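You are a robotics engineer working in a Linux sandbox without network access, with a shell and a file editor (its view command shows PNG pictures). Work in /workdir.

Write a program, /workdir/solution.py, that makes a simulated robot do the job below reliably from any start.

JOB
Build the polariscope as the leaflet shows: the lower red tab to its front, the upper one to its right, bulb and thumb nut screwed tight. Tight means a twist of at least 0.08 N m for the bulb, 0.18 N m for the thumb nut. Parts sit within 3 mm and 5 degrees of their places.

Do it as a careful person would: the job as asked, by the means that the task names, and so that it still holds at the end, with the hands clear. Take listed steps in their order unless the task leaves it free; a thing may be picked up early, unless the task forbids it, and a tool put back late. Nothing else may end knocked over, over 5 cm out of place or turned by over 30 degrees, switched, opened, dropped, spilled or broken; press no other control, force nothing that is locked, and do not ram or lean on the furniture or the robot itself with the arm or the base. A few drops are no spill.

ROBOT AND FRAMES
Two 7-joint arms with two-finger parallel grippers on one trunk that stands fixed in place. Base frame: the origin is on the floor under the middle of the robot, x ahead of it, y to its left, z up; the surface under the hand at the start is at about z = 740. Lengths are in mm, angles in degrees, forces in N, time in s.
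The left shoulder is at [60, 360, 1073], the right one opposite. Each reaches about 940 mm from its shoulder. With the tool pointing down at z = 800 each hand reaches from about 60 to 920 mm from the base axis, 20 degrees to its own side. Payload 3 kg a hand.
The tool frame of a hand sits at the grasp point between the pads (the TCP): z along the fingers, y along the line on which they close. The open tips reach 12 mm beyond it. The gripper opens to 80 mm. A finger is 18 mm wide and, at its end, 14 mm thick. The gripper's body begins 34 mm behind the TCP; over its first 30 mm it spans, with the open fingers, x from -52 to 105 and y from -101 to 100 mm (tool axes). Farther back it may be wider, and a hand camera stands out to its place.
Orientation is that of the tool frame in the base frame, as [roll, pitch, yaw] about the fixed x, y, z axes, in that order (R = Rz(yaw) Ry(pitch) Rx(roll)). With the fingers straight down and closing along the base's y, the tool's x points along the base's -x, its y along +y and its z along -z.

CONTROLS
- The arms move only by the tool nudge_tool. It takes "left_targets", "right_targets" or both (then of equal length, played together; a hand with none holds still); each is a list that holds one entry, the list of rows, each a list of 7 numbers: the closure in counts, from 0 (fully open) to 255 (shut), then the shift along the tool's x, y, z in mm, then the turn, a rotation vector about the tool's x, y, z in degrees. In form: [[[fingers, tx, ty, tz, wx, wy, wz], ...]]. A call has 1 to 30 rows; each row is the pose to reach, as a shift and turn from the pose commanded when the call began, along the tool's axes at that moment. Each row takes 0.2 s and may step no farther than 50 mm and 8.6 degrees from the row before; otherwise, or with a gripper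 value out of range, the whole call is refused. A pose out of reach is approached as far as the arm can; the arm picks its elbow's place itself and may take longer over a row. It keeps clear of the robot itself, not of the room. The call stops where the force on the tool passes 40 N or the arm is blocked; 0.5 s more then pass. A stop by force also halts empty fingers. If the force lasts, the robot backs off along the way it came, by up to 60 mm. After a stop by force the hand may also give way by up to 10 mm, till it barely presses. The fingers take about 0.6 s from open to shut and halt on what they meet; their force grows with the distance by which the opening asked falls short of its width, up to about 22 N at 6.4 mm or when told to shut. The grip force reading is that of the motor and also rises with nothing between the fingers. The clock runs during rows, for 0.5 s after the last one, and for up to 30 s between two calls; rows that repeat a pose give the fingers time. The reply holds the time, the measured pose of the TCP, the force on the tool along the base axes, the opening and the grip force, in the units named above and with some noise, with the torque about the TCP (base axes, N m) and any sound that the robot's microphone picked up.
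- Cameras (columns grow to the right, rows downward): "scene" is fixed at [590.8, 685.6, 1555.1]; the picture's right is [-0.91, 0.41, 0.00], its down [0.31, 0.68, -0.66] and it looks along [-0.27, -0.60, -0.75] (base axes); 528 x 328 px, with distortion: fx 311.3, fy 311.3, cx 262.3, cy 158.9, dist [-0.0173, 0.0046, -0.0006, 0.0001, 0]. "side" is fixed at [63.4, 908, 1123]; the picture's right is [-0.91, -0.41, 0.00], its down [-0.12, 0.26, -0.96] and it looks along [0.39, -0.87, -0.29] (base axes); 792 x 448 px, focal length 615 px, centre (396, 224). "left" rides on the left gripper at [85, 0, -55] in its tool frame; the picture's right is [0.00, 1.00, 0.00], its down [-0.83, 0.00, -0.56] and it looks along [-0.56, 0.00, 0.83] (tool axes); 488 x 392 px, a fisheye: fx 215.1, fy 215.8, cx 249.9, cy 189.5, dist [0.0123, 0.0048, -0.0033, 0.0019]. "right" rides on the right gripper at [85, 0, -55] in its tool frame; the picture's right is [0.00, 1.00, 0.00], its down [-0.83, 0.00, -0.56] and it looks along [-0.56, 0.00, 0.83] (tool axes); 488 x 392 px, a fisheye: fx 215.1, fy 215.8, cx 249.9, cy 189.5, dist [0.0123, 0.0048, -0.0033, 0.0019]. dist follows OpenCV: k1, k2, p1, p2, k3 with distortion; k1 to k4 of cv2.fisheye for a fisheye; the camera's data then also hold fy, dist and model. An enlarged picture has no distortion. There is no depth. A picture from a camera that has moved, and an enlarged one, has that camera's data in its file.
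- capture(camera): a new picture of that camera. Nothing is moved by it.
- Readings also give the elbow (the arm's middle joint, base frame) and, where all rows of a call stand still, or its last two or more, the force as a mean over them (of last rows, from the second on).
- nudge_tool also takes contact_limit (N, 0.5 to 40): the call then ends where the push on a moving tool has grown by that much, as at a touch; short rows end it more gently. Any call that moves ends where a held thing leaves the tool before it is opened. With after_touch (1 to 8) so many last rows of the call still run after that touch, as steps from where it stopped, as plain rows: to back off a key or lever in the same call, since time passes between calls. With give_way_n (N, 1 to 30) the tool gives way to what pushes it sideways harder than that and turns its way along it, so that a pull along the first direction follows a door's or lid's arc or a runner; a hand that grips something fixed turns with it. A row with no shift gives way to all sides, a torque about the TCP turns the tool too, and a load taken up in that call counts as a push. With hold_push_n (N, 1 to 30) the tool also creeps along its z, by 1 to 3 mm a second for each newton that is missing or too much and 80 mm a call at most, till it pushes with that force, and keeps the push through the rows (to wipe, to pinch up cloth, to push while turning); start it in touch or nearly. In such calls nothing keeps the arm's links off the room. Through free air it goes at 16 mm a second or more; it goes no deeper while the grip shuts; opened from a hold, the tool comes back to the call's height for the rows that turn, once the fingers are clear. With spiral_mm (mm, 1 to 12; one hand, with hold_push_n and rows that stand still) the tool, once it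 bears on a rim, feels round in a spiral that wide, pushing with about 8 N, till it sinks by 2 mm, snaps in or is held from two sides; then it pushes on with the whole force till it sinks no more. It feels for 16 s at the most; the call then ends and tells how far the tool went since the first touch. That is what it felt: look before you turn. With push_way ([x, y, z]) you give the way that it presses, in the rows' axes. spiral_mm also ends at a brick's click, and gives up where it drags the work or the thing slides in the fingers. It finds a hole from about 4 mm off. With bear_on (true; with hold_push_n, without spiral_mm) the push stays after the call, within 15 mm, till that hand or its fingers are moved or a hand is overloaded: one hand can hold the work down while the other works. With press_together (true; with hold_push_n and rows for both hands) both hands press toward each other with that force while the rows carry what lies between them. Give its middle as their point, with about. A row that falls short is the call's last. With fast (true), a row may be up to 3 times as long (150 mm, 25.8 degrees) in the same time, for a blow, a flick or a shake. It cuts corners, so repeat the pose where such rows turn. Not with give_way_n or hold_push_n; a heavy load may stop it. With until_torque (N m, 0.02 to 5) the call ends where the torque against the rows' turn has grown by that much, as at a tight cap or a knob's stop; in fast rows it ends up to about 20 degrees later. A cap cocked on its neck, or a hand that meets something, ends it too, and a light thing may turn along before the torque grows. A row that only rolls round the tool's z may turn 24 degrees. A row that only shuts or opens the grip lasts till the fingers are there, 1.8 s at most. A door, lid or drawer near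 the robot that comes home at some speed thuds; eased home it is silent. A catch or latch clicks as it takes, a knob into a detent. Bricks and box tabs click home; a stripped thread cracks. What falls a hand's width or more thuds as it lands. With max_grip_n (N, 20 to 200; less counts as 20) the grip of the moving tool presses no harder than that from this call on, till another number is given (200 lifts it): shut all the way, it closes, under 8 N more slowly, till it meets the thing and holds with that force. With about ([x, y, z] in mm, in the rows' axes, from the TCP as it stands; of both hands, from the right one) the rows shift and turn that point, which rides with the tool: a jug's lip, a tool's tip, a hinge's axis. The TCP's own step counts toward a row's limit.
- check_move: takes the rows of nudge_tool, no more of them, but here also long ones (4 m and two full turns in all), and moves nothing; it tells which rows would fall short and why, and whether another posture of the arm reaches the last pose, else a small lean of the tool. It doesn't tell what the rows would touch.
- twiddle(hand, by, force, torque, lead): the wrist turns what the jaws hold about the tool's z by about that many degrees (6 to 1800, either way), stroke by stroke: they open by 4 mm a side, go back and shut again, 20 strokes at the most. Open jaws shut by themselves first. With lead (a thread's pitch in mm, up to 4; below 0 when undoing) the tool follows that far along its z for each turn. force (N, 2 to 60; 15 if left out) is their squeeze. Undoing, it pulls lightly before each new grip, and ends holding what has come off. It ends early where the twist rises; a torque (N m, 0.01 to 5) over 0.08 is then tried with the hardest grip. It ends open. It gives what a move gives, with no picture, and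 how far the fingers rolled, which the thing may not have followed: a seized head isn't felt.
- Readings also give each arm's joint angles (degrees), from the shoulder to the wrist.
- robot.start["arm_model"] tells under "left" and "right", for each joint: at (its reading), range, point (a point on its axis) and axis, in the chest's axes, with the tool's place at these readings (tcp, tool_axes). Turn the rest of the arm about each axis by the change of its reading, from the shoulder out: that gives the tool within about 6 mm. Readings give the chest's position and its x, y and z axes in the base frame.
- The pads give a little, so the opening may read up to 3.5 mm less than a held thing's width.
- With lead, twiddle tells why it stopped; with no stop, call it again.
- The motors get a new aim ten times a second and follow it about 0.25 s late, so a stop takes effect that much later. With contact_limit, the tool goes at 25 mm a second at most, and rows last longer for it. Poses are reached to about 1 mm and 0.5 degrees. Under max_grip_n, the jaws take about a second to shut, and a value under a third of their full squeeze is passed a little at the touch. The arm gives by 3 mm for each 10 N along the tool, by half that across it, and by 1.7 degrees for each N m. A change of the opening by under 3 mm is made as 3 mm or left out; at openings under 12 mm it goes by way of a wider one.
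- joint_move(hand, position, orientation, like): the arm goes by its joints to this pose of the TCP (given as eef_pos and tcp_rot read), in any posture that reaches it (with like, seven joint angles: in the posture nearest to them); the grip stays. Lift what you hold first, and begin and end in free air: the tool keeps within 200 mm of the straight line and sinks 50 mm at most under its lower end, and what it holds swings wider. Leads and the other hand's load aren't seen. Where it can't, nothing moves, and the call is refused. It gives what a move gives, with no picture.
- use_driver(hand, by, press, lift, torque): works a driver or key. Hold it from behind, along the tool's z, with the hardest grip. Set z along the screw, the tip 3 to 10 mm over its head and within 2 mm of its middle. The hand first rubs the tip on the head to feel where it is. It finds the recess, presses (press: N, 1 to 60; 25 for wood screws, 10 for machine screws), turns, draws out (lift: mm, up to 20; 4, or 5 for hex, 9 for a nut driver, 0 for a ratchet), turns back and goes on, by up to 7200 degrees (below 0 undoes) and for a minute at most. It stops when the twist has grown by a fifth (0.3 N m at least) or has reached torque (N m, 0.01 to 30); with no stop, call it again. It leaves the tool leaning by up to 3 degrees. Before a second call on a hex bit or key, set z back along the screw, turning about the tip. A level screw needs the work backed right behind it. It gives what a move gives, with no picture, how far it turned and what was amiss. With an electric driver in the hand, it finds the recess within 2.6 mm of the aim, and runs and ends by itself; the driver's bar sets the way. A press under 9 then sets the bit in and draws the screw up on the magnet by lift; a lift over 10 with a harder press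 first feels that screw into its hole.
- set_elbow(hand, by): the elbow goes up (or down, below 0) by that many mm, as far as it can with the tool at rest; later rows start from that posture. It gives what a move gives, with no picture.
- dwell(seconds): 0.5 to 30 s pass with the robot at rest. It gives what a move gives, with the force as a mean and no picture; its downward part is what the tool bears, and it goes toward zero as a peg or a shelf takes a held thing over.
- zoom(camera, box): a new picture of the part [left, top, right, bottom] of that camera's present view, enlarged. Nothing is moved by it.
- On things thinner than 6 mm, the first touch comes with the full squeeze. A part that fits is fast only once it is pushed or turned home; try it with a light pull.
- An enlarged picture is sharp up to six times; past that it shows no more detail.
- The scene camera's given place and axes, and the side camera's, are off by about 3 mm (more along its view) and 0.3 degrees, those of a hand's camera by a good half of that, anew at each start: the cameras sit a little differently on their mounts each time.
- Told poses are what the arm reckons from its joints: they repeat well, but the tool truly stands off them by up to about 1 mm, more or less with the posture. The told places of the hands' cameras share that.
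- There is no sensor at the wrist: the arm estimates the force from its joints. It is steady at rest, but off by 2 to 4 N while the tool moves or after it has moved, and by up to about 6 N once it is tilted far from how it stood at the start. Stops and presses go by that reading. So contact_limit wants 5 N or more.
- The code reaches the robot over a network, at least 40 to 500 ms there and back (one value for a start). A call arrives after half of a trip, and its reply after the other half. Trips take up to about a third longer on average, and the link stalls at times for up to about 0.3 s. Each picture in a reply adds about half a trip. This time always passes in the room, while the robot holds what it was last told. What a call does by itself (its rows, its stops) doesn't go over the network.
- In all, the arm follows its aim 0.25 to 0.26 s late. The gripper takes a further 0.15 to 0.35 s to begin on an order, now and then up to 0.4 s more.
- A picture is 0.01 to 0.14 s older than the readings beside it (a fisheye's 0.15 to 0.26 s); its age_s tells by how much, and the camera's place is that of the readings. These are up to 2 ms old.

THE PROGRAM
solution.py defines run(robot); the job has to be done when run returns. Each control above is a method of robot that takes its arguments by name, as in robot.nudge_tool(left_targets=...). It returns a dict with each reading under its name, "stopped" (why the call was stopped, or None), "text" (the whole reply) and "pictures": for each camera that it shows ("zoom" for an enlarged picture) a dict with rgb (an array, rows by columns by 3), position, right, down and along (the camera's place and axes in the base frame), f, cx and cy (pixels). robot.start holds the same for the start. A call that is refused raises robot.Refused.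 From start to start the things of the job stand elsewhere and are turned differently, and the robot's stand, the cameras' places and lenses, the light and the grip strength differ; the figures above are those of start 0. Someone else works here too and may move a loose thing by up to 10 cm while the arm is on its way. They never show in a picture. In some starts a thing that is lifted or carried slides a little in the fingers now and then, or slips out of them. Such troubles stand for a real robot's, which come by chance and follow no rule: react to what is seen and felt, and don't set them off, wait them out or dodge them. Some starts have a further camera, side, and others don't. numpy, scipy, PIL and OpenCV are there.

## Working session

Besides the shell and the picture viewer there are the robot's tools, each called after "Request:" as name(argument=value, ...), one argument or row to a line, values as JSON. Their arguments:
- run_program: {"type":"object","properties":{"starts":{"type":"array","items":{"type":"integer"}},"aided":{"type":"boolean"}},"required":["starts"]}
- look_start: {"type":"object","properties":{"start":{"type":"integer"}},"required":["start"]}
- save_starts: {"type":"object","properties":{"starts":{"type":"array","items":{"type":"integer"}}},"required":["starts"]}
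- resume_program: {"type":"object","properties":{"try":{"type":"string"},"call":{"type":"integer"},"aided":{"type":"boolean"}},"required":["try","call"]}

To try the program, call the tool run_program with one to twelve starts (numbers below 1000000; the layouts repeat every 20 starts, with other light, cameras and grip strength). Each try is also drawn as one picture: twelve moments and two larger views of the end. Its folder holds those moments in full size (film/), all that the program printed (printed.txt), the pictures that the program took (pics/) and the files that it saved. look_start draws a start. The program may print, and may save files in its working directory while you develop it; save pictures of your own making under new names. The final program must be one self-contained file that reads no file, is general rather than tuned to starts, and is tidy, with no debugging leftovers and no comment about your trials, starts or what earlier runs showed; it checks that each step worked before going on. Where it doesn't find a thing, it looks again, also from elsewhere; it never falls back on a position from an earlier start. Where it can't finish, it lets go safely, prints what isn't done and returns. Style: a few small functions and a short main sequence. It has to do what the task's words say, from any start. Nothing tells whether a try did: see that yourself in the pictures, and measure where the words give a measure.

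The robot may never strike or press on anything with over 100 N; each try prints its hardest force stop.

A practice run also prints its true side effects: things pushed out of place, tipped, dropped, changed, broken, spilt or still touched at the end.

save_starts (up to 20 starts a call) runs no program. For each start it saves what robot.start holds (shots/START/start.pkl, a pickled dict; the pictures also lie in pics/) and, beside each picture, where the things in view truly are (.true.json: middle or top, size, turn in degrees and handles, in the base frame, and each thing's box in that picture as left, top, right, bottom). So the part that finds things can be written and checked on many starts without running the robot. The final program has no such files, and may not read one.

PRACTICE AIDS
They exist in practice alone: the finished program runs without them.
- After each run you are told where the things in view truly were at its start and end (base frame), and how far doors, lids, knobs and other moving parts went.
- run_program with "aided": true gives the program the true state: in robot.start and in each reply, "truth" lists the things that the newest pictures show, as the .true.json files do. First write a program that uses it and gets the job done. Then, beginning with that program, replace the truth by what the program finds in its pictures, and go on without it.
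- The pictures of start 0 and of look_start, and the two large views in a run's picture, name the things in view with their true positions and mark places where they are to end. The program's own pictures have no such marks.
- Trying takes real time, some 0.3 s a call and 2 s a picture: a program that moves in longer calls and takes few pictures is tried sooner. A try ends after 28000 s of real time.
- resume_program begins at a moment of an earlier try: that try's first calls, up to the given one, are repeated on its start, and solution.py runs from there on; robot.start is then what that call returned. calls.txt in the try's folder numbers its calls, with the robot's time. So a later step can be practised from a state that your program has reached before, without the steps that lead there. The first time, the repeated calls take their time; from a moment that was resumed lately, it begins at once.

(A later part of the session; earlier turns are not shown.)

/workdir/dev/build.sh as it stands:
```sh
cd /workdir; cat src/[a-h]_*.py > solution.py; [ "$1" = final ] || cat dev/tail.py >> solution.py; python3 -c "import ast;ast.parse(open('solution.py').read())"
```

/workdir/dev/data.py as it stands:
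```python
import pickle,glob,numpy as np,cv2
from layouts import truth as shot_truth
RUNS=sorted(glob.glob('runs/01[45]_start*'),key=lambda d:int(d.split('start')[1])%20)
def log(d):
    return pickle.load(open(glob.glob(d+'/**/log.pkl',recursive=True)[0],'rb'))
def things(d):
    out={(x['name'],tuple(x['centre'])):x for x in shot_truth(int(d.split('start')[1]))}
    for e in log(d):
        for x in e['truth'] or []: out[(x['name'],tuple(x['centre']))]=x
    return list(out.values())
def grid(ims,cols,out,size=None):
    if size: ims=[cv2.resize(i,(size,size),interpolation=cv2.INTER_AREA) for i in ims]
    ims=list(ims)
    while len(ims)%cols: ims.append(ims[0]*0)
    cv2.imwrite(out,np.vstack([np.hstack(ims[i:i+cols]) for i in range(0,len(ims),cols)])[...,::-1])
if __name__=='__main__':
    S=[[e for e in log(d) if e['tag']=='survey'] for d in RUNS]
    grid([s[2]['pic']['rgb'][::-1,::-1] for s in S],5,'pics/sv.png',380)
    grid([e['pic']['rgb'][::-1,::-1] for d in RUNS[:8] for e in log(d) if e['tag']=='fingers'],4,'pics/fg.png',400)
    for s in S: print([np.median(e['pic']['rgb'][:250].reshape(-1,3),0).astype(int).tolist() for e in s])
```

```bash
cd /workdir && cat src/f_job.py
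```

```text
# ---------------------------------------------------------------- the parts

TILTS = (0, -15, 15, 30)


class Grip:
    """A tool pose in a thing's own frame, the thing's width there and the opening to come with."""

    def __init__(self, shape, pose):
        x, y, z = apply(np.linalg.inv(pose), shape.skin).T
        between_pads = (np.abs(x) < 9) & (np.abs(y) < 36) & (np.abs(z - 2.5) < 7.5)
        self.pose, self.width = pose, 2 * np.abs(y[between_pads]).max()
        self.gap, self.failures = min(round(self.width) + 15, 80), 0


def grips(shape, height, tilts=(0, -15, 15), headings=range(0, 360, 15), at=(0, 0), lie=np.eye(4)):
    """Grips on a shape that lies as `lie` says, with the finger tips clear of what it rests on."""
    lowest = {tilt: 1.5 + 12 * np.cos(np.radians(tilt)) + 9 * np.sin(np.radians(abs(tilt))) for tilt in tilts}
    return [Grip(shape, between(lie, tool((*at, max(height, lowest[tilt])), heading, tilt)))
            for tilt in tilts for heading in headings]


def lying_grips(shape, spots, tilts=TILTS, headings=(0, 180)):
    """Grips on a lying shape at these distances from its foot."""
    lie = LYING[shape].lie
    return [grip for z in spots for grip in grips(shape, lie[2, 3] + 4, tilts, headings, (lie[0, 3] + z, 0), lie)]


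class Part(Thing):
    """`seat` is its place in the frame of `parent` and `yaw` its turn against the base. It dips into that
    place by `entry`. A threaded part then goes on by `thread` = (depth, lead, torque to tighten it with)."""

    def __init__(self, name, shape, holds, parent, seat, entry=5.5, yaw=0, thread=None):
        super().__init__(name, shape)
        self.grips, self.parent, self.seat, self.entry, self.yaw, self.thread = holds, parent, seat, entry, yaw, thread
        self.home, self.strokes = parent.home + seat, []

    def place(self, base, turn=0):
        """Where it comes to rest when put in, turned about its axis by `turn`."""
        foot = apply(self.parent.pose, self.seat) + UP * (self.thread[0] if self.thread else 0)
        return upright(foot, bearing(base.pose[:3, 0]) + self.yaw + turn)

    def is_ring(self):
        return self.shape in (HOUSING, DIFFUSER, FILTER, STAGE, MAGNIFIER)


def leaflet_steps(base):
    """The parts in the order in which the leaflet adds them."""
    by_wall = grips(STAGE, 13.5)
    beside_tab = [grip for grip in by_wall if abs(grip.pose[0, 1]) < 0.72]
    bulb = Part('bulb', BULB, grips(BULB, 40, (0, -10, 10, -20, 20)), base, (*LAMP_AXIS, 35), 4.6, thread=(8.4, 2.82, 0.17))
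    housing = Part('lamp housing', HOUSING, grips(HOUSING, 44), base, (*LAMP_AXIS, 34))
    diffuser = Part('diffuser', DIFFUSER, by_wall, housing, (0, 0, 56))
    lower = Part('lower filter', FILTER, beside_tab, diffuser, (0, 0, 12), yaw=180)
    stage = Part('stage', STAGE, by_wall, lower, (0, 0, 12))
    rod = Part('rod', ROD, grips(ROD, 44, (-20, 20, -30, 30)) + grips(ROD, 62), base, (*ROD_HOLDER, 34), 16)
    column = Part('column', COLUMN, grips(COLUMN, 157, headings=range(0, 360, 90)), base, (*COLUMN_SOCKET, 34), 36)
    arm = Part('filter arm', ARM, grips(ARM, 16, headings=(0, 180)) + grips(ARM, 25.5, [0], (90, 270)),
               column, (0, 0, 142), 32)
    nut = Part('thumb nut', NUT, grips(NUT, 15, [0]), arm, (0, 0, 26), 1.0, thread=(5.0, 1.0, 0.21))
    upper = Part('upper filter', FILTER, beside_tab, arm, (-70, 0, 12), yaw=-90)
    magnifier = Part('magnifier', MAGNIFIER, by_wall, upper, (0, 0, 12))
    return [bulb, housing, diffuser, lower, stage, rod, column, arm, nut, upper, magnifier]


BY_FOOT = {BULB: lying_grips(BULB, [8], (0, -15), [0]), ROD: lying_grips(ROD, [10], (0, -15), [0]),
           HOUSING: lying_grips(HOUSING, [10], (0, -15), [0]), COLUMN: lying_grips(COLUMN, (60, 80, 100), (0, -15), [0])}
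BY_HEAD = {shape: Grip(shape, tool((0, 0, z), 180)) for shape, z in ((BULB, 40), (HOUSING, 44), (ROD, 62), (COLUMN, 157))}
ANYHOW = {BULB: (lying_grips(BULB, [8]) + lying_grips(BULB, [26], headings=(90, 270))
                 + lying_grips(BULB, [35], headings=(0, 30, 150, 180, 210, 330))),
          HOUSING: lying_grips(HOUSING, [28]), ROD: lying_grips(ROD, (10, 23, 36)),
          COLUMN: lying_grips(COLUMN, (40, 60, 80, 100, 120))}
ACROSS_RACK = [grip for y in (-85, -30, -15, 0, 15, 30, 85) for grip in grips(RACK, 17, TILTS, (90, 270), (0, y))]


# ---------------------------------------------------------------- taking and putting

def choose(room, hands, holds, start, ends=()):
    """The best hand and grip to take a thing from `start` and to bring it to one of `ends`:
    the cost, the hand, the grip and the index of the end."""
    options = []
    for hand in hands:
        for grip in holds:
            taking = room.cost(hand.side, start @ grip.pose, grip.gap)
            if taking < np.inf:
                costs = [room.cost(hand.side, end @ grip.pose, grip.gap) for end in ends] or [0]
                options.append((taking + min(costs) + 2 * grip.failures, hand, grip, int(np.argmin(costs))))
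    return min(options, key=lambda option: option[0], default=(np.inf, None, None, None))


def sight(bench, hand, thing, pose, spread, gap=None):
    """Looks at a thing from over a tool pose, and notes where it is."""
    points = apply(thing.pose, thing.shape.skin)
    bench.travel(hand, bench.vantage(hand, thing, points[::20], pose), gap)
    view, guesses = bench.view(hand, thing, points, 10), [thing.pose]
    if isinstance(thing, Part) and points[:, 2].min() < TABLE + 3 and abs(thing.pose[2, 2]) > 0.9:
        guesses.append(thing.pose @ thing.shape.flip)
    found, support = max((fit([view], thing.shape, guess, spread) for guess in guesses),
                         key=lambda option: option[1] + 0.03 * option[0][2, 2])
    if support < 0.5:
        thing.misses.append(thing.pose[:3, 3])
        raise Lost(f'the {thing.name} is not where it was')
    thing.pose = found
    if found[:3, 2] @ guesses[0][:3, 2] < 0:
        raise Trouble('it lies the other way up')


def reach(hand, pose, grip):
    """Goes the last way to a grip on a thing at `pose`, ready to stop at a touch."""
    goal = pose @ grip.pose
    if hand.feel(goal) and np.linalg.norm(hand.pose[:3, 3] - goal[:3, 3]) > 1.5:
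        grip.failures += 1
        raise Lost('the fingers met something on their way')


def close_on(hand, thing, grip):
    opening = hand.set_gap(0)
    if not grip.width - 9 < opening < grip.width + 2:
        hand.set_gap(grip.gap)
        raise Lost(f'the fingers shut to {opening} mm on the {thing.name}')
    hand.part, hand.hold = thing, np.linalg.inv(grip.pose)


def take(bench, thing, holds, ends=()):
    """Looks at a thing and grips it. Gives the hand, and which of the poses `ends` suits that grip."""
    room = Room(bench.others(thing))
    cost, hand, grip, _ = choose(room, bench.hands, holds, thing.pose, ends)
    if cost < np.inf:
        yaw = 8 if thing.shape.period or thing.pose[2, 2] < 0.7 else 0
        sight(bench, bench.use(hand), thing, thing.pose @ grip.pose, (3, 3, 0.7, 0.2, 0.2, yaw), grip.gap)
        cost, hand, grip, end = choose(room, [hand], holds, thing.pose, ends)
    if cost == np.inf:
        raise Trouble(f'no hand has room to take the {thing.name}')
    bench.travel(hand, raised(thing.pose @ grip.pose, 35), grip.gap)
    reach(hand, thing.pose, grip)
    close_on(hand, thing, grip)
    return hand, end


def lift(hand):
    hand.move(raised(hand.pose, 25), 6, settle=0)


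def let_go(hand):
    hand.part.pose, hand.part = hand.pose @ hand.hold, None
    hand.set_gap(hand.reading('opening') + 15)


def lower(bench, hand, place, entry):
    """Puts the held thing down at a place, feeling for its way in. Tells whether it got there."""
    goal = place @ np.linalg.inv(hand.hold)
    bench.travel(hand, raised(goal, entry + 18))
    if not hand.feel(raised(goal, entry + 3), step=4):
        hand.feel(raised(goal, -3), step=2)
    for more in ({}, {'spiral_mm': 3}, {}):
        if entry and 1.5 < hand.pose[2, 3] - goal[2, 3] < entry + 3:
            hand.rest(6, hold_push_n=10, push_way=[float(x) for x in -UP @ hand.pose[:3, :3]], **more)
    return hand.pose[2, 3] < goal[2, 3] + 1.5


def easiest(room, hand, places, extra=lambda place: 0):
    """The one of these places at which the hand can best put down what it holds."""
    gap = min(round(hand.reading('opening')) + 15, 80)
    return min(places, key=lambda place: room.cost(hand.side, place @ np.linalg.inv(hand.hold), gap) + extra(place))


def free_places(room, shape, lie):
    """Places on the table with room for a shape that rests as `lie` says."""
    places = stances(lattice(range(330, 541, 70), range(-400, 401, 80), [TABLE], range(0, 360, 45))) @ lie
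    return [place for place in places if room.clearance(apply(raised(place, 1), shape.skin[::9])) > 14]


def put_away(bench, hand):
    """Stands the held part in the rack if it has a hole there, else puts it on the table, the way up that it is."""
    part, room, held = hand.part, Room(bench.others()), hand.pose @ hand.hold
    axis_along_tool = abs(hand.hold[2, 2]) > 0.7
    if part.shape in RACK_HOLES and axis_along_tool:
        holes = RACK_HOLES[part.shape][:1]
        places, entry = [bench.rack.pose @ upright((0, y, 6), turn) for y in holes for turn in range(0, 360, 30)], 15
    elif axis_along_tool:
        places, entry = free_places(room, part.shape, part.shape.flip if hand.hold[2, 2] > 0 else np.eye(4)), 0
    else:
        places, entry = free_places(room, part.shape, LYING[part.shape].lie), 0
    lower(bench, hand, easiest(room, hand, places, lambda place: np.linalg.norm((place - held)[:2, 3]) / 200), entry)
    let_go(hand)


# ---------------------------------------------------------------- parts that lie on their side

def slide_rack(bench, shift):
    """Draws the rack over the table with what stands in it."""
    load = bench.in_rack()
    hand, _ = take(bench, bench.rack, ACROSS_RACK)
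    hand.move(frame(shift) @ hand.pose, 6)
    let_go(hand)
    for thing in load:
        thing.pose = frame(shift) @ thing.pose


def rack_shift(bench, part):
    """The shift of the rack, if any is needed, that leaves room to take the part."""
    def cost(shift):
        moved = [Thing(thing.name, thing.shape, frame(shift) @ thing.pose) for thing in load]
        return choose(Room(bench.others(part, *load) + moved), bench.hands, ANYHOW[part.shape], part.pose)[0]

    load, shifts = [bench.rack] + bench.in_rack(), [np.zeros(3)]
    rest, body = Room(bench.others(*load)), apply(raised(bench.rack.pose, 1), RACK.skin[::3])
    for way in circle(1, 0, count=24) if cost(shifts[0]) > 5 else ():
        free = list(takewhile(lambda shift: rest.clearance(body + shift) >= 4, np.outer(range(20, 141, 10), way)))
        shifts += free[::-6]
    return min(shifts, key=lambda shift: cost(shift) + 2 * shift.any() + np.linalg.norm(shift) / 100)


def lay_out(bench, part):
    """Lays the part down anew where there is room to take it by its foot."""
    room, shift = Room(bench.others(part)), rack_shift(bench, part)
    if shift.any():
        slide_rack(bench, shift)
        room = Room(bench.others(part) + [Thing('rack', RACK, frame(-shift) @ bench.rack.pose)])
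    hand, _ = take(bench, part, ANYHOW[part.shape])
    place = easiest(room, hand, free_places(room, part.shape, LYING[part.shape].lie),
                    lambda place: choose(room, bench.hands, BY_FOOT[part.shape], place)[0] + np.linalg.norm((place - part.pose)[:2, 3]) / 400)
    lift(hand)
    lower(bench, hand, place, 0)
    let_go(hand)
    if shift.any():
        slide_rack(bench, -shift)


def pass_over(bench, giver, grip):
    """Passes the held thing to the other hand, in the air over the bench. Gives that hand."""
    taker, thing = next(hand for hand in bench.hands if hand is not giver), giver.part
    if (giver.hold @ grip.pose)[2, 2] < -0.7:
        meeting = tool((450, 0, 1080), 90 * SIGN[taker.side], 90)
    else:
        meeting = frame((500, 0, 1020), (0, 30, 0)) @ tool((0, 0, 0), -90 * SIGN[taker.side], -45)
    bench.travel(giver, meeting @ np.linalg.inv(giver.hold @ grip.pose))
    bench.travel(taker, meeting @ frame((0, 0, -110)), grip.gap)
    taker.move(meeting @ frame((15, 0, -45)))
    held = giver.pose @ giver.hold
    view = taker.look(apply(held, thing.shape.skin[::20]), 10, giver.bodies(giver.pose)[:1] + taker.bodies(taker.pose))
    found, support = fit([view], thing.shape, held, (1.5, 1, 1.5, 1, 3, 1), giver.pose)
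    thing.pose = found if support > 0.5 else held
    taker.move(thing.pose @ grip.pose @ frame((0, 0, -28)))
    reach(taker, thing.pose, grip)
    close_on(taker, thing, grip)
    giver.part = None
    giver.set_gap(giver.reading('opening') + 15)
    giver.move(giver.pose @ frame((30, 0, -90)), 15)
    return bench.use(taker)


def stand_up(bench, part):
    """Takes a lying part by its foot and passes it to the other hand, which holds it by its head."""
    if choose(Room(bench.others(part)), bench.hands, BY_FOOT[part.shape], part.pose)[0] > 4:
        lay_out(bench, part)
    hand, _ = take(bench, part, BY_FOOT[part.shape])
    lift(hand)
    return pass_over(bench, hand, BY_HEAD[part.shape])


def turn_over(bench, part):
    """Takes a part that is upside down. The other hand takes it over, crosswise, and puts it down upright."""
    shape, square = part.shape, [grip for grip in part.grips if tilt_of(grip.pose) < 1]
    holds = [grip for grip in grips(shape, shape.flip[2, 3] - 3, lie=shape.flip)
             if grip.width < 60 and any(abs(grip.pose[:3, 1] @ other.pose[:3, 1]) < 0.1 for other in square)]
    hand, _ = take(bench, part, holds)
    lift(hand)
    across = -SIGN[hand.side] * np.linalg.inv(hand.hold)[:3, 0]
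    put_away(bench, pass_over(bench, hand, max(square, key=lambda grip: grip.pose[:3, 1] @ across)))


# ---------------------------------------------------------------- the leaflet's steps

def sight_seat(bench, hand, part, turn):
    """Takes the held part to where the camera sees its seat, and notes where that is."""
    parent = part.parent
    parent.level()
    mouth = apply(raised(part.place(bench.base), part.entry), circle(max(hand.reading('opening') / 2, 16), 0))
    bench.travel(hand, bench.vantage(hand, parent, mouth, part.place(bench.base, turn) @ np.linalg.inv(hand.hold)))
    spread = (1.5, 1.5, 0.4, 0.2, 0.2, 0 if not parent.shape.period else 0.3 if parent is bench.base else 1.5)
    found, support = fit([bench.view(hand, parent, mouth, 14)], parent.shape, parent.pose, spread, frame(mouth.mean(0)))
    if support < 0.45:
        raise Trouble(f'the {parent.name} does not show')
    parent.pose = found


def sight_held(bench, hand):
    """Notes how the held part sits in the fingers: as it was gripped, slid down or turned."""
    shape, held = hand.part.shape, hand.pose @ hand.hold
    view = bench.view(hand, hand.part, apply(held, shape.skin[::20]) - 5 * UP, 12)
    snug = (1, 0.3, 1, 0.3, 1, 2 if shape is FILTER else 0.3)
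    guesses = [(0, snug, 0), (0, (3, 0.5, 4, 1, 6, 3), 0.05)]
    guesses += [(slid, np.add(snug, (0, 0, 2, 0, 0, 0)), 0.03) for slid in (-6, 6, 12, 18)]
    fits = [(*fit([view], shape, raised(held, -slid), spread, hand.pose), doubt) for slid, spread, doubt in guesses]
    found, support, _ = max(fits, key=lambda option: option[1] - option[2])
    if support < 0.45:
        raise Trouble('it does not show in the fingers')
    hand.hold = between(hand.pose, found)


def put_in(bench, hand, part, turn):
    for _ in range(4):
        sight_seat(bench, hand, part, turn)
        sight_held(bench, hand)
        if lower(bench, hand, part.place(bench.base, turn), part.entry):
            if part.is_ring():
                aside = (apply(bench.base.pose, part.home) - (hand.pose @ hand.hold)[:3, 3]) * (1, 1, 0)
                hand.move(frame(np.clip(aside, -2.5, 2.5) + 0.3 * UP) @ hand.pose)
            part.strokes = []
            return let_go(hand)
        hand.move(raised(hand.pose, part.entry + 10), 5)
    raise Trouble('it does not go in')


def free_roll(room, hand, pose, gap):
    """How far the tool can roll clockwise from a pose, well clear of everything."""
    blocked = (roll for roll in range(0, 166, 15) if room.cost(hand.side, pose @ upright(yaw=roll), gap) > 4)
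    return next(blocked, 180) - 15


def screw(bench, part):
    """Runs a part down its thread and tightens it, stroke by stroke within the room that the hand has.
    The torque reading wanders, so it counts as tight only when two fresh strokes in a row stop early."""
    depth, lead, torque = part.thread
    room, start, strokes = Room(bench.others(part)), part.place(bench.base), part.strokes
    sweep, hand, grip = max([(free_roll(room, hand, start @ grip.pose, grip.gap), hand, grip)
                             for hand in bench.hands for grip in part.grips if tilt_of(grip.pose) < 1],
                            key=lambda option: option[0] + 70 * (option[1] is bench.working))
    if sweep < 45:
        raise Trouble('no hand has room to turn it')

    def now():
        return raised(start, -min(lead * sum(strokes) / 360, depth))

    bench.travel(bench.use(hand), raised(start @ grip.pose, 25), grip.gap)
    reach(hand, now(), grip)
    while sum(strokes) + sweep < depth / lead * 360 - 60:
        strokes.append(sweep)
        if hand.spin(sweep, lead):
            raise Trouble('it does not turn')
    while sum(strokes) < (depth / lead + 3) * 360:
        hand.move(now() @ grip.pose, settle=0)
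        close_on(hand, part, grip)
        strokes.append(hand.tighten(sweep, lead, torque))
        let_go(hand)
        if max(strokes[-2:]) < 30:
            return hand
    raise Trouble('it does not get tight')


def misfit(bench, hand, part):
    """Looks at a part in its place. Gives how far it is off and too high, and how far it leans and is turned."""
    place = raised(part.place(bench.base), -part.thread[0] if part.thread else 0)
    period, radius = part.shape.period, part.shape.solids[0].half[0]
    over = tool(apply(part.pose, (0, 0, part.grips[0].pose[2, 3])), heading_of(hand.pose))
    sight(bench, hand, part, over, (1.5, 1.5, 1.5, 2, 2, 3 * bool(period)))
    error = between(place, part.pose)
    off = min(np.linalg.norm(error[:2, 3]), np.linalg.norm(between(bench.base.pose, part.pose)[:2, 3] - part.home[:2]))
    lean = angle(error[:3, 2], UP)
    yaw = abs((bearing(error[:3, 0]) + period / 2) % period - period / 2) if period else 0
    return off, error[2, 3] + radius * np.radians(lean), lean, yaw


def press_home(bench, hand, part):
    """Presses with shut fingers on the high side of a ring that sits askew."""
    spot = apply(part.pose, part.shape.flip[:3, 3]) - 24 * unit(part.pose[:3, 2] * (1, 1, 0))
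    hand.set_gap(0)
    bench.travel(hand, tool(spot + 24 * UP, heading_of(hand.pose)))
    hand.feel(raised(hand.pose, -20), 8, 1.5)


def check(bench, hand, part):
    """Makes sure that a part sits in its place."""
    off, high, lean, yaw = misfit(bench, hand, part)
    if part.is_ring() and off < 2.8 and high > 1.8:
        press_home(bench, hand, part)
        off, high, lean, yaw = misfit(bench, hand, part)
    if off > 2.8 or high > 2.4 or lean > 4.5 or yaw > 4:
        raise Trouble(f'it sits {off:.1f} mm off and {high:.1f} mm high, leaning by {lean:.1f} and turned by {yaw:.1f} degrees')
    part.fixed = True
    part.level()


def true_up(bench, hand, part):
    """Looks whether a filter has kept its turn under the ring on it, and turns it back if not."""
    for _ in range(3):
        sight(bench, hand, part, tool(apply(part.pose, (0, 0, 14)), 0), (1.5, 1.5, 0.5, 0.2, 0.2, 5))
        astray = wrap(bearing(part.pose[:3, 0]) - bearing(part.place(bench.base)[:3, 0]))
        part.level()
        if abs(astray) < 3:
            return
        hand, _ = take(bench, part, part.grips)
        hand.move(part.pose @ upright(yaw=-astray) @ np.linalg.inv(hand.hold))
        let_go(hand)
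    raise Trouble(f'the tab of the {part.name} does not stay in its place')


def fetch(bench, part):
    """Picks a part up. Gives the hand that holds it and the turn about its axis with which to put it in."""
    places = [part.place(bench.base, turn) for turn in range(0, 360, part.shape.period or 15)]
    if part.pose[2, 2] < -0.7:
        turn_over(bench, part)
    if part.pose[2, 2] < 0.7:
        hand = stand_up(bench, part)
        place = easiest(Room(bench.others()), hand, places)
    else:
        hand, best = take(bench, part, part.grips, places)
        place = places[best]
        lift(hand)
    return hand, turn_of(between(places[0], place))[2]


def install(bench, part):
    if part.pose is None:
        raise Lost('it is not in sight')
    if not part.thread or np.linalg.norm((part.pose - part.place(bench.base))[:3, 3]) > 15:
        hand, turn = fetch(bench, part)
        put_in(bench, hand, part, turn)
    if part.thread:
        hand = screw(bench, part)
    check(bench, hand, part)
    if part.parent.shape is FILTER:
        true_up(bench, hand, part.parent)


def free_hands(bench):
    for hand in bench.hands:
        if hand.part is bench.rack or hand.part and hand.part.fixed:
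            let_go(hand)
        elif hand.part:
            put_away(bench, hand)


def persist(bench, part):
    """Tries a step several times, looking anew for what is lost. Tells whether it is done."""
    lost = False
    for _ in range(6):
        try:
            free_hands(bench)
            if lost:
                bench.survey()
            install(bench, part)
            return True
        except Trouble as trouble:
            print(f'{part.name}: {trouble}')
            lost = isinstance(trouble, Lost)
    return False


def prepare(bench):
    for hand in bench.hands:
        bench.park(hand)
        hand.calibrate()
    for _ in range(3):
        if any(thing.pose is None for thing in bench.things):
            bench.survey()
    bench.base.fixed = bench.leaflet.fixed = True
    hand = bench.use(bench.hands[int(bench.base.pose[1, 3] < 0)])
    sight(bench, hand, bench.base, tool(apply(bench.base.pose, (20, 0, 60)), 0), (2, 2, 1, 0.1, 0.1, 2))


def run(robot):
    bench = Bench(robot)
    parts = leaflet_steps(bench.base)
    bench.things += parts
    prepare(bench)
    if not all(persist(bench, part) for part in parts):
        print('Not done:', ', '.join(part.name for part in parts if not part.fixed))
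    free_hands(bench)
    for hand in bench.hands:
        bench.park(hand)
```

```bash
cd /workdir && cat dev/tail.py dev/plan.py dev/sv.py dev/show.py dev/map.py dev/exp1.py dev/res.py; ls runs | tail -30
```

```text
import pickle, time, traceback
_LOG, _R = [], {}
_NAMES = {id(v): k for k, v in list(globals().items()) if isinstance(v, Shape)}
def _note(kind, **kw):
    _LOG.append(dict(kind=kind, t=_R.get('t'), n=_R.get('n'), **kw))
class _Robot:
    def __init__(self, robot):
        self._r, self.start, self.Refused = robot, robot.start, robot.Refused
        _R.update(n=0, t=0)
    def __getattr__(self, name):
        f = getattr(self._r, name)
        def call(**kw):
            r = f(**kw); _R['n'] += 1; _R['t'] = r.get('time', _R['t'])
            if r.get('truth'): _R['truth'] = r['truth']
            _note('call', name=name, args={k: v for k, v in kw.items()}, reply={k: v for k, v in r.items() if k not in ('pictures', 'truth')})
            return r
        return call
_fit = fit
def fit(views, shape, pose, spread, pivot=None):
    out = _fit(views, shape, pose, spread, pivot)
    if not _R.get('survey'):
        v = views[0]
        _note('fit', shape=_NAMES.get(id(shape), 'pads'), before=pose, after=out[0], support=out[1], spread=spread, pivot=pivot,
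              jpg=cv2.imencode('.png', v.rgb)[1], camera=v.camera, f=v.focal, c=v.centre, truth=_R.get('truth'),
              blockers=[(_NAMES.get(id(s), None) or 2 * (s.solids[0].at[1] - 7), p) for s, p in v.blockers])
    return out
_survey = Bench.survey
def _sv(self, *a, **k):
    _R['survey'] = True
    try: return _survey(self, *a, **k)
    finally:
        _R['survey'] = False; _note('survey', poses={t.name: t.pose for t in self.things})
Bench.survey = _sv
def _trace(name):
    f = globals()[name]
    def g(*a, **k):
        _note('enter', name=name, what=[x.name if isinstance(x, Thing) else x.side for x in a if isinstance(x, (Thing, Hand))])
        try: return f(*a, **k)
        except Trouble as e:
            _note('trouble', name=name, text=str(e)); raise
    globals()[name] = g
for _n in 'turn_over press_home put_away install take close_on let_go lower slide_rack lay_out pass_over sight_seat screw check'.split():
    if _n in globals(): _trace(_n)
_run = run
def run(robot):
    try: _run(_Robot(robot))
    except Exception: print(traceback.format_exc()[-900:])
    finally: pickle.dump(_LOG, open('log.pkl', 'wb'))
_install = install
def install(bench, part):
    if _DROP.get(part.name): _arm_drop(bench, part)
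    return _install(bench, part)
def _arm_drop(bench, part):
    for hand in bench.hands:
        def drop(poses, settle=2, hand=hand):
            if hand.part is not part or not _DROP.get(part.name) or len(poses) < 6: return Hand.follow(hand, poses, settle)
            k = max(2, int(_DROP.pop(part.name) * min(len(poses), 22))); rows = poses[:k + 3]; g = min(hand.reading('opening') + 20, 80)
            hand.part = part.pose = None
            hand.send([between(hand.pose, q) for q in rows], [0] * (k - 2) + [g] * (len(rows) - k + 2)); hand.gap = g
            raise Lost('DROPPED')
        hand.follow = drop
_DROP = {}
import sys; sys.path.insert(0,'dev')
from vis import *
for f in sorted(glob.glob('src/[f-h]_*.py')): exec(compile(open(f).read(),f,'exec'))
class FH:
    def __init__(s,side): s.side=side; s.part=None
def mk(d):
    b=Bench.__new__(Bench); b.hands=[FH('left'),FH('right')]
    b.base,b.leaflet,b.rack=Thing('base',BASE),Thing('leaflet',LEAFLET),Thing('rack',RACK)
    parts=leaflet_steps(b.base); b.things=[b.base,b.leaflet,b.rack]+parts
    for t in things(d):
        k,p=true_pose(t)
        if k is None: continue
        sh=LEAFLET if k=='leaflet' else SH[k]
        for th in b.things:
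            if th.shape is sh and th.pose is None: th.pose=p; break
    est=pickle.load(open('/workdir/dev/est_%d.pkl'%(int(d.split('start')[1])%20),'rb'))
    for th,e in zip(b.things,est):
        if th.pose is None or th.shape is BULB: th.pose=e
    return b,parts
tl=lambda T:np.degrees(np.arcsin(T[2,0]))
if __name__=='__main__':
  for i in map(int,sys.argv[1:]) if sys.argv[1:] else range(20):
    b,parts=mk(RUNS[i]); out=[]; t0=time.time()
    for p in parts:
        room=Room(b.others(p))
        if p.pose[2,2]<.7:
            t1=time.time(); sh=rack_shift(b,p); ld=[b.rack]+b.in_rack(); r2=Room(b.others(p,*ld)+[Thing('',t.shape,frame(sh)@t.pose) for t in ld]); c=choose(r2,b.hands,ANYHOW[p.shape],p.pose); out.append('lying any %.1f c%d shift %s %.0fs'%(c[0],r2.clearance(apply(p.pose@c[2].pose,hand_cloud(c[2].gap))) if c[2] else 0,sh.round(),time.time()-t1))
        else:
            places=[p.place(b.base,t) for t in range(0,360,p.shape.period or 15)]
            c,h,g,k=choose(room,b.hands,p.grips,p.pose,places)
            if c>3.5 or p.shape is ROD: out.append('%s %.1f'%(p.name,c)+(' %s z%d t%d c%d>%d'%(h.side[0],g.pose[2,3],round(tl(g.pose)),room.clearance(apply(p.pose@g.pose,hand_cloud(g.gap))),room.clearance(apply(places[k]@g.pose,hand_cloud(g.gap)))) if c<np.inf else ''))
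        if p.thread: out.append('sweep %s'%[max(free_roll(room,h,p.place(b.base)@g.pose,g.gap) for g in p.grips if tilt_of(g.pose)<1) for h in b.hands])
        p.pose=raised(p.place(b.base),-p.thread[0] if p.thread else 0)
    print(i,'%.0fs'%(time.time()-t0),' | '.join(out),flush=True)
from show import *
import json
def survey_views(d,k=0):
    L=log(d); n=[e['n'] for e in L if e['kind']=='survey'][k]
    Z=[e for e in L if e['kind']=='call' and e['name']=='zoom' and e['n']<=n][-4:]
    cal=[e for e in L if e['kind']=='fit' and e['shape']=='pads']; views=[]
    for e in Z:
        side=e['args']['camera']; c=cal[side=='right']; mount=between(c['after'],c['camera'])
        r=[x for x in L if x['kind']=='call' and x['n']<e['n'] and side+'_eef_pos' in x['reply']][-1]['reply']; pose=frame(r[side+'_eef_pos'],np.degrees(Rotation.from_euler('xyz',r[side+'_tcp_rot'],degrees=True).as_rotvec()))
        f=sorted(glob.glob(d+'/pics/*_zoom.json'))[[x['n'] for x in L if x['kind']=='call' and x['name']=='zoom'].index(e['n'])]
        j=json.load(open(f)); j['rgb']=cv2.imread(f[:-4]+'png')[...,::-1].copy(); v=View(j,pose@mount); v.colours=colour_maps(v.rgb); views.append(v)
    return views
if __name__=='__main__':
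    d=last(sys.argv[1]); V=survey_views(d,int(sys.argv[2])); spots=covered_spots(V)
    for name in sys.argv[3:]:
        sh=eval(name); print(name,[(p[:2,3].round().tolist(),round(float(r),2)) for p,r in sightings(V,sh,spots)])
    print({k:None if p is None else p[:2,3].round().tolist() for k,p in [e for e in log(d) if e['kind']=='survey'][int(sys.argv[2])]['poses'].items()})
    grid([v.rgb[::-1,::-1] for v in V],4,'pics/sheet.png')
from plan import *
FLAT_RING_SHAPE=STAGE
def last(k=None):
    ds=sorted(glob.glob('runs/*'),key=lambda d:(int(d[5:8]),int(d.split('start')[1])))
    return ds[-1] if k is None else [d for d in ds if d.endswith('_start'+k) or d[5:]==k][-1]
def mkview(e):
    bl=[(globals()[s] if isinstance(s,str) else fingers(s),p) for s,p in e['blockers']]
    return View(dict(rgb=cv2.imdecode(e['jpg'],1),f=e['f'],cx=e['c'][0],cy=e['c'][1]),e['camera'],bl)
def terr(e):
    best=None
    for t in e['truth'] or []:
        k,p=true_pose(t)
        if k and SH.get(k) is globals().get(e['shape']):
            d=e['after'][:3,3]-p[:3,3]
            if best is None or np.linalg.norm(d)<np.linalg.norm(best): best=d
    return best
def trace(d,lo=0,hi=1e9,calls=False):
    L=log(d); k=-1
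    for e in L:
        k+=e['kind']=='fit'
        if not lo<=e['n']<=hi: continue
        if e['kind']=='enter' and e['name'] in('turn_over','press_home','put_away','install','slide_rack','lay_out','pass_over','screw'): print('#%d t%.0f'%(e['n'],e['t']),e['name'],*e['what'])
        if e['kind']=='trouble' and e['name']=='install': print('  TROUBLE',e['text'])
        if e['kind']=='fit':
            ch=between(e['before'],e['after']); te=terr(e)
            print('  f%d #%d %s s%.2f d%s r%s'%(k,e['n'],e['shape'],e['support'],(e['after']-e['before'])[:3,3].round(1),turn_of(ch).round(1)),'' if te is None else 'err%s'%te.round(1))
        if e['kind']=='call':
            r=e['reply']; a=e['args']; side='left' if 'left_targets' in a else 'right'
            opts={x:v for x,v in a.items() if 'targets' not in x and x!='push_way'}
            if e['name']=='nudge_tool' and (calls or r['stopped'] and 'contact_limit' not in a or 'spiral_mm' in a):
                print('   #%d'%e['n'],side[0],len(a[side+'_targets'][0]),opts or '',r[side+'_eef_pos'],'F',r[side+'_wrist_force'],'Tz',r[side+'_ft_torque'][2],'o',r[side+'_opening'],(r['stopped'] or '')[:70])
def sheet(d,idx,cols=5,size=330):
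    F=[e for e in log(d) if e['kind']=='fit']; ims=[]
    for k in idx:
        if k>=len(F): break
        e=F[k]; v=mkview(e); sh=globals().get(e['shape']) or Pads(40)
        im=cv2.resize(overlay(v,[(sh,e['after'])],1.0),(size,size),interpolation=cv2.INTER_AREA); cv2.putText(im,'%d %s %.2f'%(k,e['shape'],e['support']),(3,16),0,.5,(255,255,0),1); ims.append(im)
    grid(ims,min(cols,len(ims)),'pics/sheet.png')
if __name__=='__main__':
    a=sys.argv[1:]; d=last(a[1] if len(a)>1 and a[1]!='-' else None); n=[int(x) for x in a[2:]]
    if a[0] in 'tc': print(d); trace(d,*n[:2],**({'calls':True} if a[0]=='c' else {}))
    if a[0]=='s': sheet(d,n,size=330 if len(n)>6 else 520,cols=5 if len(n)>6 else 3)
    if a[0]=='r': sheet(d,range(*n))
from plan import *
def draw(b,extra=(),c=(450,0),s=1.0,size=(520,520)):
    im=np.full((size[1],size[0],3),255,np.uint8)
    def px(P): return np.c_[size[0]/2-(P[:,1]-c[1])*s, size[1]/2-(P[:,0]-c[0])*s]
    items=[(apply(t.pose,t.shape.skin),(0,0,0) if t.shape is not BULB else (255,0,0)) for t in b.things if t.pose is not None]
    for P,col in items+list(extra):
        for (u,v),z in sorted(zip(px(P).tolist(),P[:,2]),key=lambda a:a[1]):
            k=int(np.clip(220-(z-740)*1.6,0,220))
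            cv2.circle(im,(int(u),int(v)),1,(k,k,k) if col==(0,0,0) else col,-1)
    return im
if __name__=='__main__':
    ims=[]
    for i in map(int,sys.argv[1:]):
        b,parts=mk(RUNS[i]); p=parts[0].pose
        im=draw(b,c=p[:2,3],s=1.1,size=(460,460)); cv2.putText(im,'%d (%d,%d)'%(i,*p[:2,3]),(5,20),0,.6,(0,0,255),2); ims.append(im)
    grid(ims,4,'pics/map.png')

import pickle
def _start(robot):
    a=robot.capture(camera='left'); b=robot.capture(camera='right'); r=robot.dwell(seconds=0.5)
    r=dict(r); r['pictures']={'left':a['pictures']['left'],'right':b['pictures']['right']}
    robot.start=r
def run(robot):
    _start(robot)
    L=pickle.load(open('/workdir/runs/025_start16/log.pkl','rb')); F=[e for e in L if e['kind']=='fit']
    bench=Bench(robot)
    for h,c in zip(bench.hands,F): h.mount=between(c['after'],c['camera'])
    hand=bench.hands[1]; part=Thing('magnifier',MAGNIFIER,F[104]['after']); bench.things.append(part)
    home=hand.pose
    for limit in (8,14,22):
        ax=part.pose[:3,2]; top=apply(part.pose,(0,0,12))-25*unit(ax*(1,1,0))
        hand.set_gap(0); hand.move(tool(top+22*UP,heading_of(home))); hand.feel(tool(top+2*UP,heading_of(home)),limit,1.5); print(hand.pose[:3,3].round(1),hand.reading('wrist_force'))
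        hand.move(raised(hand.pose,30)); hand.gap=72; hand.move(home)
        sight(bench,hand,part,tool(apply(part.pose,(0,0,14)),heading_of(home)),(1.5,1.5,1.5,2,2,0))
        print(limit,part.pose[:3,3].round(1),angle(part.pose[:3,2],UP).round(1))
        if angle(part.pose[:3,2],UP)<1.6: break
"""errors of the parts against base-relative places, from the last truth of aided runs"""
from show import *
NOM={'lamp housing':(-25,0),'diffuser ring':(-25,0),'stage ring':(-25,0),'magnifier ring':(-25,0),'square column':(45,0),'thumb nut':(45,0),'filter arm':(2.5,0)}
for d in sorted(glob.glob('runs/%s_*'%sys.argv[1]),key=lambda d:int(d.split('start')[1])):
    L=log(d); T={}
    for e in L:
        for t in (e.get('truth') or []):
            n=t['name']
            if 'polarising' in n:
                if t['centre'][2]<800: continue
                n='upper' if t['centre'][2]>900 else 'lower'
            T[n]=t
    b=np.array(T['bulb']['centre'][:2])+(25,0); out=[]
    for n,o in list(NOM.items())+[('lower',(-31.5,0)),('upper',(-25,-6.5))]:
        if n in T: out.append('%s %+.0f%+.0f'%(n.split()[-1][:3] if 'ring' not in n else n[:3],*(np.array(T[n]['centre'][:2])-b-o))+(' y%d'%T[n]['yaw'] if n in('lower','upper') else ''))
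    print(d[5:],' '.join(out))
021_start17
022_start0
022_start10
023_start2
023_start3
023_start4
023_start5
023_start6
023_start7
024_start11
024_start12
024_start2
024_start4
024_start6
024_start7
024_start8
024_start9
025_start13
025_start14
025_start15
025_start16
025_start18
025_start19
025_start4
025_start9
026_start16
027_start17
027_start3
027_start6
027_start9
```

```bash
cd /workdir && sh dev/build.sh && time python3 dev/plan.py 0 5 10 12 13 14 19 2>&1 | tail -12; for s in 13 14 19 4; do python3 dev/sv.py $s 0 'LYING[COLUMN]' 'LYING[ROD]' 'LYING[HOUSING]' HOUSING 'LYING[BULB]' 2>&1 | cut -c1-330; done
```

```text
0 4s lying any 1.6 c14 shift [0. 0. 0.] 0s | sweep [165, 165] | stage 4.1 l z15 t15 c22>8 | rod 2.1 r z62 t0 c22>14 | thumb nut 3.9 l z15 t0 c22>22 | sweep [165, 165] | magnifier 6.1 r z15 t15 c22>8
5 11s lying any 1.4 c14 shift [-10. -17.   0.] 7s | sweep [165, 165] | rod 2.1 r z62 t0 c22>14 | sweep [165, 165] | upper filter 3.5 r z13 t0 c22>8
10 8s lying any 1.0 c22 shift [ 40. -69.   0.] 4s | sweep [165, 165] | stage 4.7 r z13 t0 c22>8 | rod 2.1 r z62 t0 c22>14 | sweep [165, 165] | upper filter 3.8 r z13 t0 c22>8 | magnifier 5.1 r z15 t15 c22>8
12 4s bulb 3.8 r z40 t10 c8>22 | sweep [120, 45] | rod 4.9 r z62 t0 c22>4 | sweep [165, 165] | upper filter 4.4 r z13 t0 c22>8
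13 4s bulb 3.8 r z40 t-10 c8>22 | sweep [165, 165] | diffuser 3.8 l z13 t0 c22>8 | rod 2.1 r z62 t0 c22>14 | sweep [165, 165] | upper filter 5.6 r z13 t0 c22>8
14 6s lying any 8.7 c2 shift [-35. -20.   0.] 2s | sweep [165, 165] | rod 2.1 r z62 t0 c22>14 | filter arm 9.4 r z16 t0 c2>14 | sweep [165, 165]
19 7s lying any 1.2 c14 shift [  -0. -140.    0.] 4s | sweep [165, 165] | lower filter 3.5 l z13 t0 c22>8 | rod 2.1 r z62 t0 c22>14 | sweep [165, 165] | upper filter 4.3 r z13 t0 c14>8
LYING[COLUMN] [([655.0, -75.0], 1.27), ([637.0, 23.0], 1.01), ([949.0, 403.0], 0.87), ([972.0, 462.0], 1.04), ([493.0, 16.0], 1.03)]
LYING[ROD] [([512.0, -235.0], 1.17), ([486.0, -226.0], 1.2), ([460.0, -269.0], 1.12), ([514.0, -237.0], 1.26), ([484.0, -226.0], 1.29)]
LYING[HOUSING] [([475.0, 60.0], 1.05), ([435.0, 99.0], 1.23), ([457.0, 126.0], 1.19), ([493.0, 112.0], 1.22), ([436.0, 120.0], 1.05)]
HOUSING [([460.0, 97.0], 1.57), ([474.0, 64.0], 1.13), ([472.0, 139.0], 1.08), ([474.0, 64.0], 1.12), ([460.0, 97.0], 1.57)]
LYING[BULB] [([835.0, 444.0], 1.18), ([364.0, 235.0], 1.17), ([351.0, 225.0], 1.21), ([527.0, -251.0], 1.28), ([370.0, 175.0], 1.21)]
{'base': [569.0, -30.0], 'leaflet': [840.0, -96.0], 'rack': [640.0, -237.0], 'bulb': [641.0, -237.0], 'lamp housing': [460.0, 97.0], 'diffuser': [373.0, 206.0], 'lower filter': [431.0, -59.0], 'stage': [588.0, 101.0], 'rod': [651.0, -297.0], 'column': None, 'filter arm': [592.0, 248.0], 'thumb nut': [626.0, -422.0], 'upper filte
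LYING[COLUMN] [([974.0, 273.0], 0.98), ([975.0, 341.0], 1.12), ([491.0, -21.0], 1.07), ([955.0, 334.0], 0.91), ([491.0, -123.0], 1.14)]
LYING[ROD] [([500.0, -191.0], 1.16), ([518.0, -222.0], 1.22), ([483.0, -257.0], 1.1), ([454.0, -234.0], 1.09), ([518.0, -230.0], 1.12)]
LYING[HOUSING] [([613.0, 287.0], 1.21), ([597.0, 287.0], 1.2), ([612.0, 235.0], 1.19), ([618.0, 274.0], 1.17), ([622.0, 239.0], 1.17)]
HOUSING [([591.0, 261.0], 1.62), ([581.0, 212.0], 1.1), ([591.0, 262.0], 1.63), ([591.0, 261.0], 1.62), ([582.0, 214.0], 1.0)]
LYING[BULB] [([837.0, 396.0], 1.18), ([620.0, -179.0], 1.51), ([468.0, 282.0], 1.25), ([507.0, 304.0], 1.24), ([515.0, 249.0], 1.22)]
{'base': [569.0, -80.0], 'leaflet': [810.0, -44.0], 'rack': [633.0, -292.0], 'bulb': [620.0, -179.0], 'lamp housing': [591.0, 262.0], 'diffuser': [493.0, 273.0], 'lower filter': [389.0, -24.0], 'stage': [619.0, 162.0], 'rod': [630.0, -353.0], 'column': [481.0, -138.0], 'filter arm': [644.0, 41.0], 'thumb nut': [556.0, -422.0], '
LYING[COLUMN] [([969.0, 423.0], 0.99), ([492.0, 117.0], 1.24), ([977.0, 487.0], 1.11), ([956.0, 489.0], 0.94), ([632.0, 127.0], 1.08)]
LYING[ROD] [([402.0, -240.0], 1.21), ([390.0, -226.0], 1.12), ([401.0, -197.0], 1.2), ([431.0, -190.0], 1.23), ([417.0, -256.0], 1.14)]
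LYING[HOUSING] [([621.0, 196.0], 1.19), ([632.0, 230.0], 1.24), ([659.0, 208.0], 1.2), ([624.0, 171.0], 1.02), ([607.0, 240.0], 1.17)]
HOUSING [([626.0, 204.0], 1.7), ([610.0, 157.0], 1.18), ([622.0, 188.0], 1.08), ([626.0, 204.0], 1.54), ([610.0, 157.0], 1.16)]
LYING[BULB] [([670.0, -82.0], 1.73), ([837.0, 545.0], 1.26), ([591.0, 298.0], 1.28), ([595.0, 299.0], 1.15), ([590.0, 337.0], 1.12)]
{'base': [570.0, 69.0], 'leaflet': [808.0, 58.0], 'rack': [586.0, -168.0], 'bulb': [670.0, -82.0], 'lamp housing': [626.0, 204.0], 'diffuser': [618.0, 320.0], 'lower filter': [464.0, -72.0], 'stage': [436.0, 205.0], 'rod': [586.0, -227.0], 'column': [589.0, -103.0], 'filter arm': [648.0, 510.0], 'thumb nut': [518.0, -202.0], 'up
LYING[COLUMN] [([1018.0, 270.0], 1.06), ([1023.0, 346.0], 1.13), ([1006.0, 345.0], 1.02), ([708.0, -120.0], 1.19), ([544.0, -18.0], 1.27)]
LYING[ROD] [([670.0, -445.0], 1.27), ([707.0, -470.0], 1.21), ([648.0, -482.0], 1.12), ([708.0, -486.0], 1.27), ([649.0, -476.0], 1.25)]
LYING[HOUSING] [([471.0, -4.0], 1.17), ([474.0, -18.0], 1.24), ([465.0, -13.0], 1.21), ([512.0, -50.0], 1.26), ([506.0, -60.0], 1.28)]
HOUSING [([478.0, -45.0], 1.82), ([483.0, -92.0], 1.18), ([478.0, -45.0], 1.66), ([482.0, -86.0], 1.02), ([483.0, -92.0], 1.18)]
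LYING[BULB] [([886.0, 400.0], 1.18), ([389.0, 211.0], 1.15), ([397.0, 248.0], 1.19), ([440.0, 202.0], 1.16), ([405.0, 198.0], 1.26)]
{'base': [620.0, -80.0], 'leaflet': [854.0, -96.0], 'rack': [629.0, -274.0], 'bulb': [629.0, -274.0], 'lamp housing': [478.0, -45.0], 'diffuser': [418.0, 224.0], 'lower filter': [502.0, 71.0], 'stage': [610.0, 88.0], 'rod': [647.0, -332.0], 'column': [609.0, -212.0], 'filter arm': [660.0, 263.0], 'thumb nut': [573.0, -500.0], 'u
real	0m44.089s
user	0m43.729s
sys	0m0.516s
```

```bash
cd /workdir && cat dev/vis.py | head -60; ls runs/025_start14; ls runs | wc -l; ls -d runs/*/log.pkl | tr '\n' ' '
```

```text
import sys; sys.path[:0]=['dev','src']
from data import *
import glob,time
for f in sorted(glob.glob('src/[a-e]_*.py')): exec(compile(open(f).read(),f,'exec'))
np.set_printoptions(precision=2,suppress=True,linewidth=170)
def campose(p):
    C=np.eye(4); C[:3]=np.array([p['right'],p['down'],p['along'],p['position']]).T
    u,_,v=np.linalg.svd(C[:3,:3]); C[:3,:3]=u@v; return C
def overlay(view,items,scale=1.5,gamma=.7):
    im=cv2.resize((255*(view.rgb/255)**gamma).astype(np.uint8),None,fx=scale,fy=scale,interpolation=cv2.INTER_CUBIC)
    for shape,pose in items:
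        P,n=view.visible_edges(shape,pose)
        if not len(P): continue
        uv=view.project(apply(pose,P)); o,g=view.nearest_edges(uv,n,2)
        for u,a,b in zip(uv,o,g): cv2.circle(im,tuple(int(x*16) for x in (u+.5)*scale-.5),14,(0,255,0) if abs(a)<1 and b>3 else (255,0,0),-1,cv2.LINE_AA,4)
    return im[::-1,::-1].copy()
def true_pose(t):
    n=t['name']; c=np.array(t['centre']); y=t['yaw']; foot=t['foot_top_z'][0]
    d=lambda a:np.array([np.cos(np.radians(a)),np.sin(np.radians(a)),0])
    at=np.array([c[0],c[1],foot])
    if n=='polariscope base': return 'base',upright(at,y+90)
    if n=='parts rack': return 'rack',upright(at,y+90)
    if n=='leaflet': return 'leaflet',upright(at,y+90)
    if n=='polarising filter': return 'filter',upright(at-6.5*d(y-90),y-90)
    if n=='filter arm': return 'arm',upright(at+42.5*d(y+90),y+90)
    if n=='bulb' and t['tilt']>45: return 'lying',upright(c-26*d(y+90),y+90)@frame(turn=(0,90,0))
    k={'lamp housing':'housing','diffuser ring':'diffuser','stage ring':'stage','magnifier ring':'magnifier','thumb nut':'nut','bulb':'bulb','conoscope rod':'rod','square column':'column'}.get(n)
    return k,upright(at,y)
SH=dict(base=BASE,rack=RACK,filter=FILTER,arm=ARM,lying=BULB,bulb=BULB,housing=HOUSING,diffuser=DIFFUSER,stage=STAGE,magnifier=MAGNIFIER,nut=NUT,rod=ROD,column=COLUMN)
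calls.txt
film
film.png
log.pkl
pics
printed.txt
solution.py
68
runs/014_start2/log.pkl runs/014_start20/log.pkl runs/014_start21/log.pkl runs/014_start3/log.pkl runs/014_start4/log.pkl runs/014_start5/log.pkl runs/014_start6/log.pkl runs/014_start7/log.pkl runs/014_start8/log.pkl runs/014_start9/log.pkl runs/015_start10/log.pkl runs/015_start11/log.pkl runs/015_start12/log.pkl runs/015_start13/log.pkl runs/015_start14/log.pkl runs/015_start15/log.pkl runs/015_start16/log.pkl runs/015_start17/log.pkl runs/015_start18/log.pkl runs/015_start19/log.pkl runs/016_start0/log.pkl runs/018_start17/log.pkl runs/019_start17/log.pkl runs/020_start17/log.pkl runs/021_start17/log.pkl runs/022_start0/log.pkl runs/022_start10/log.pkl runs/023_start2/log.pkl runs/023_start3/log.pkl runs/023_start4/log.pkl runs/023_start5/log.pkl runs/023_start6/log.pkl runs/023_start7/log.pkl runs/024_start11/log.pkl runs/024_start12/log.pkl runs/024_start2/log.pkl runs/024_start4/log.pkl runs/024_start6/log.pkl runs/024_start7/log.pkl runs/024_start8/log.pkl runs/024_start9/log.pkl runs/025_start13/log.pkl runs/025_start14/log.pkl runs/025_start15/log.pkl runs/025_start16/log.pkl runs/025_start18/log.pkl runs/025_start19/log.pkl runs/025_start4/log.pkl runs/025_start9/log.pkl 
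```

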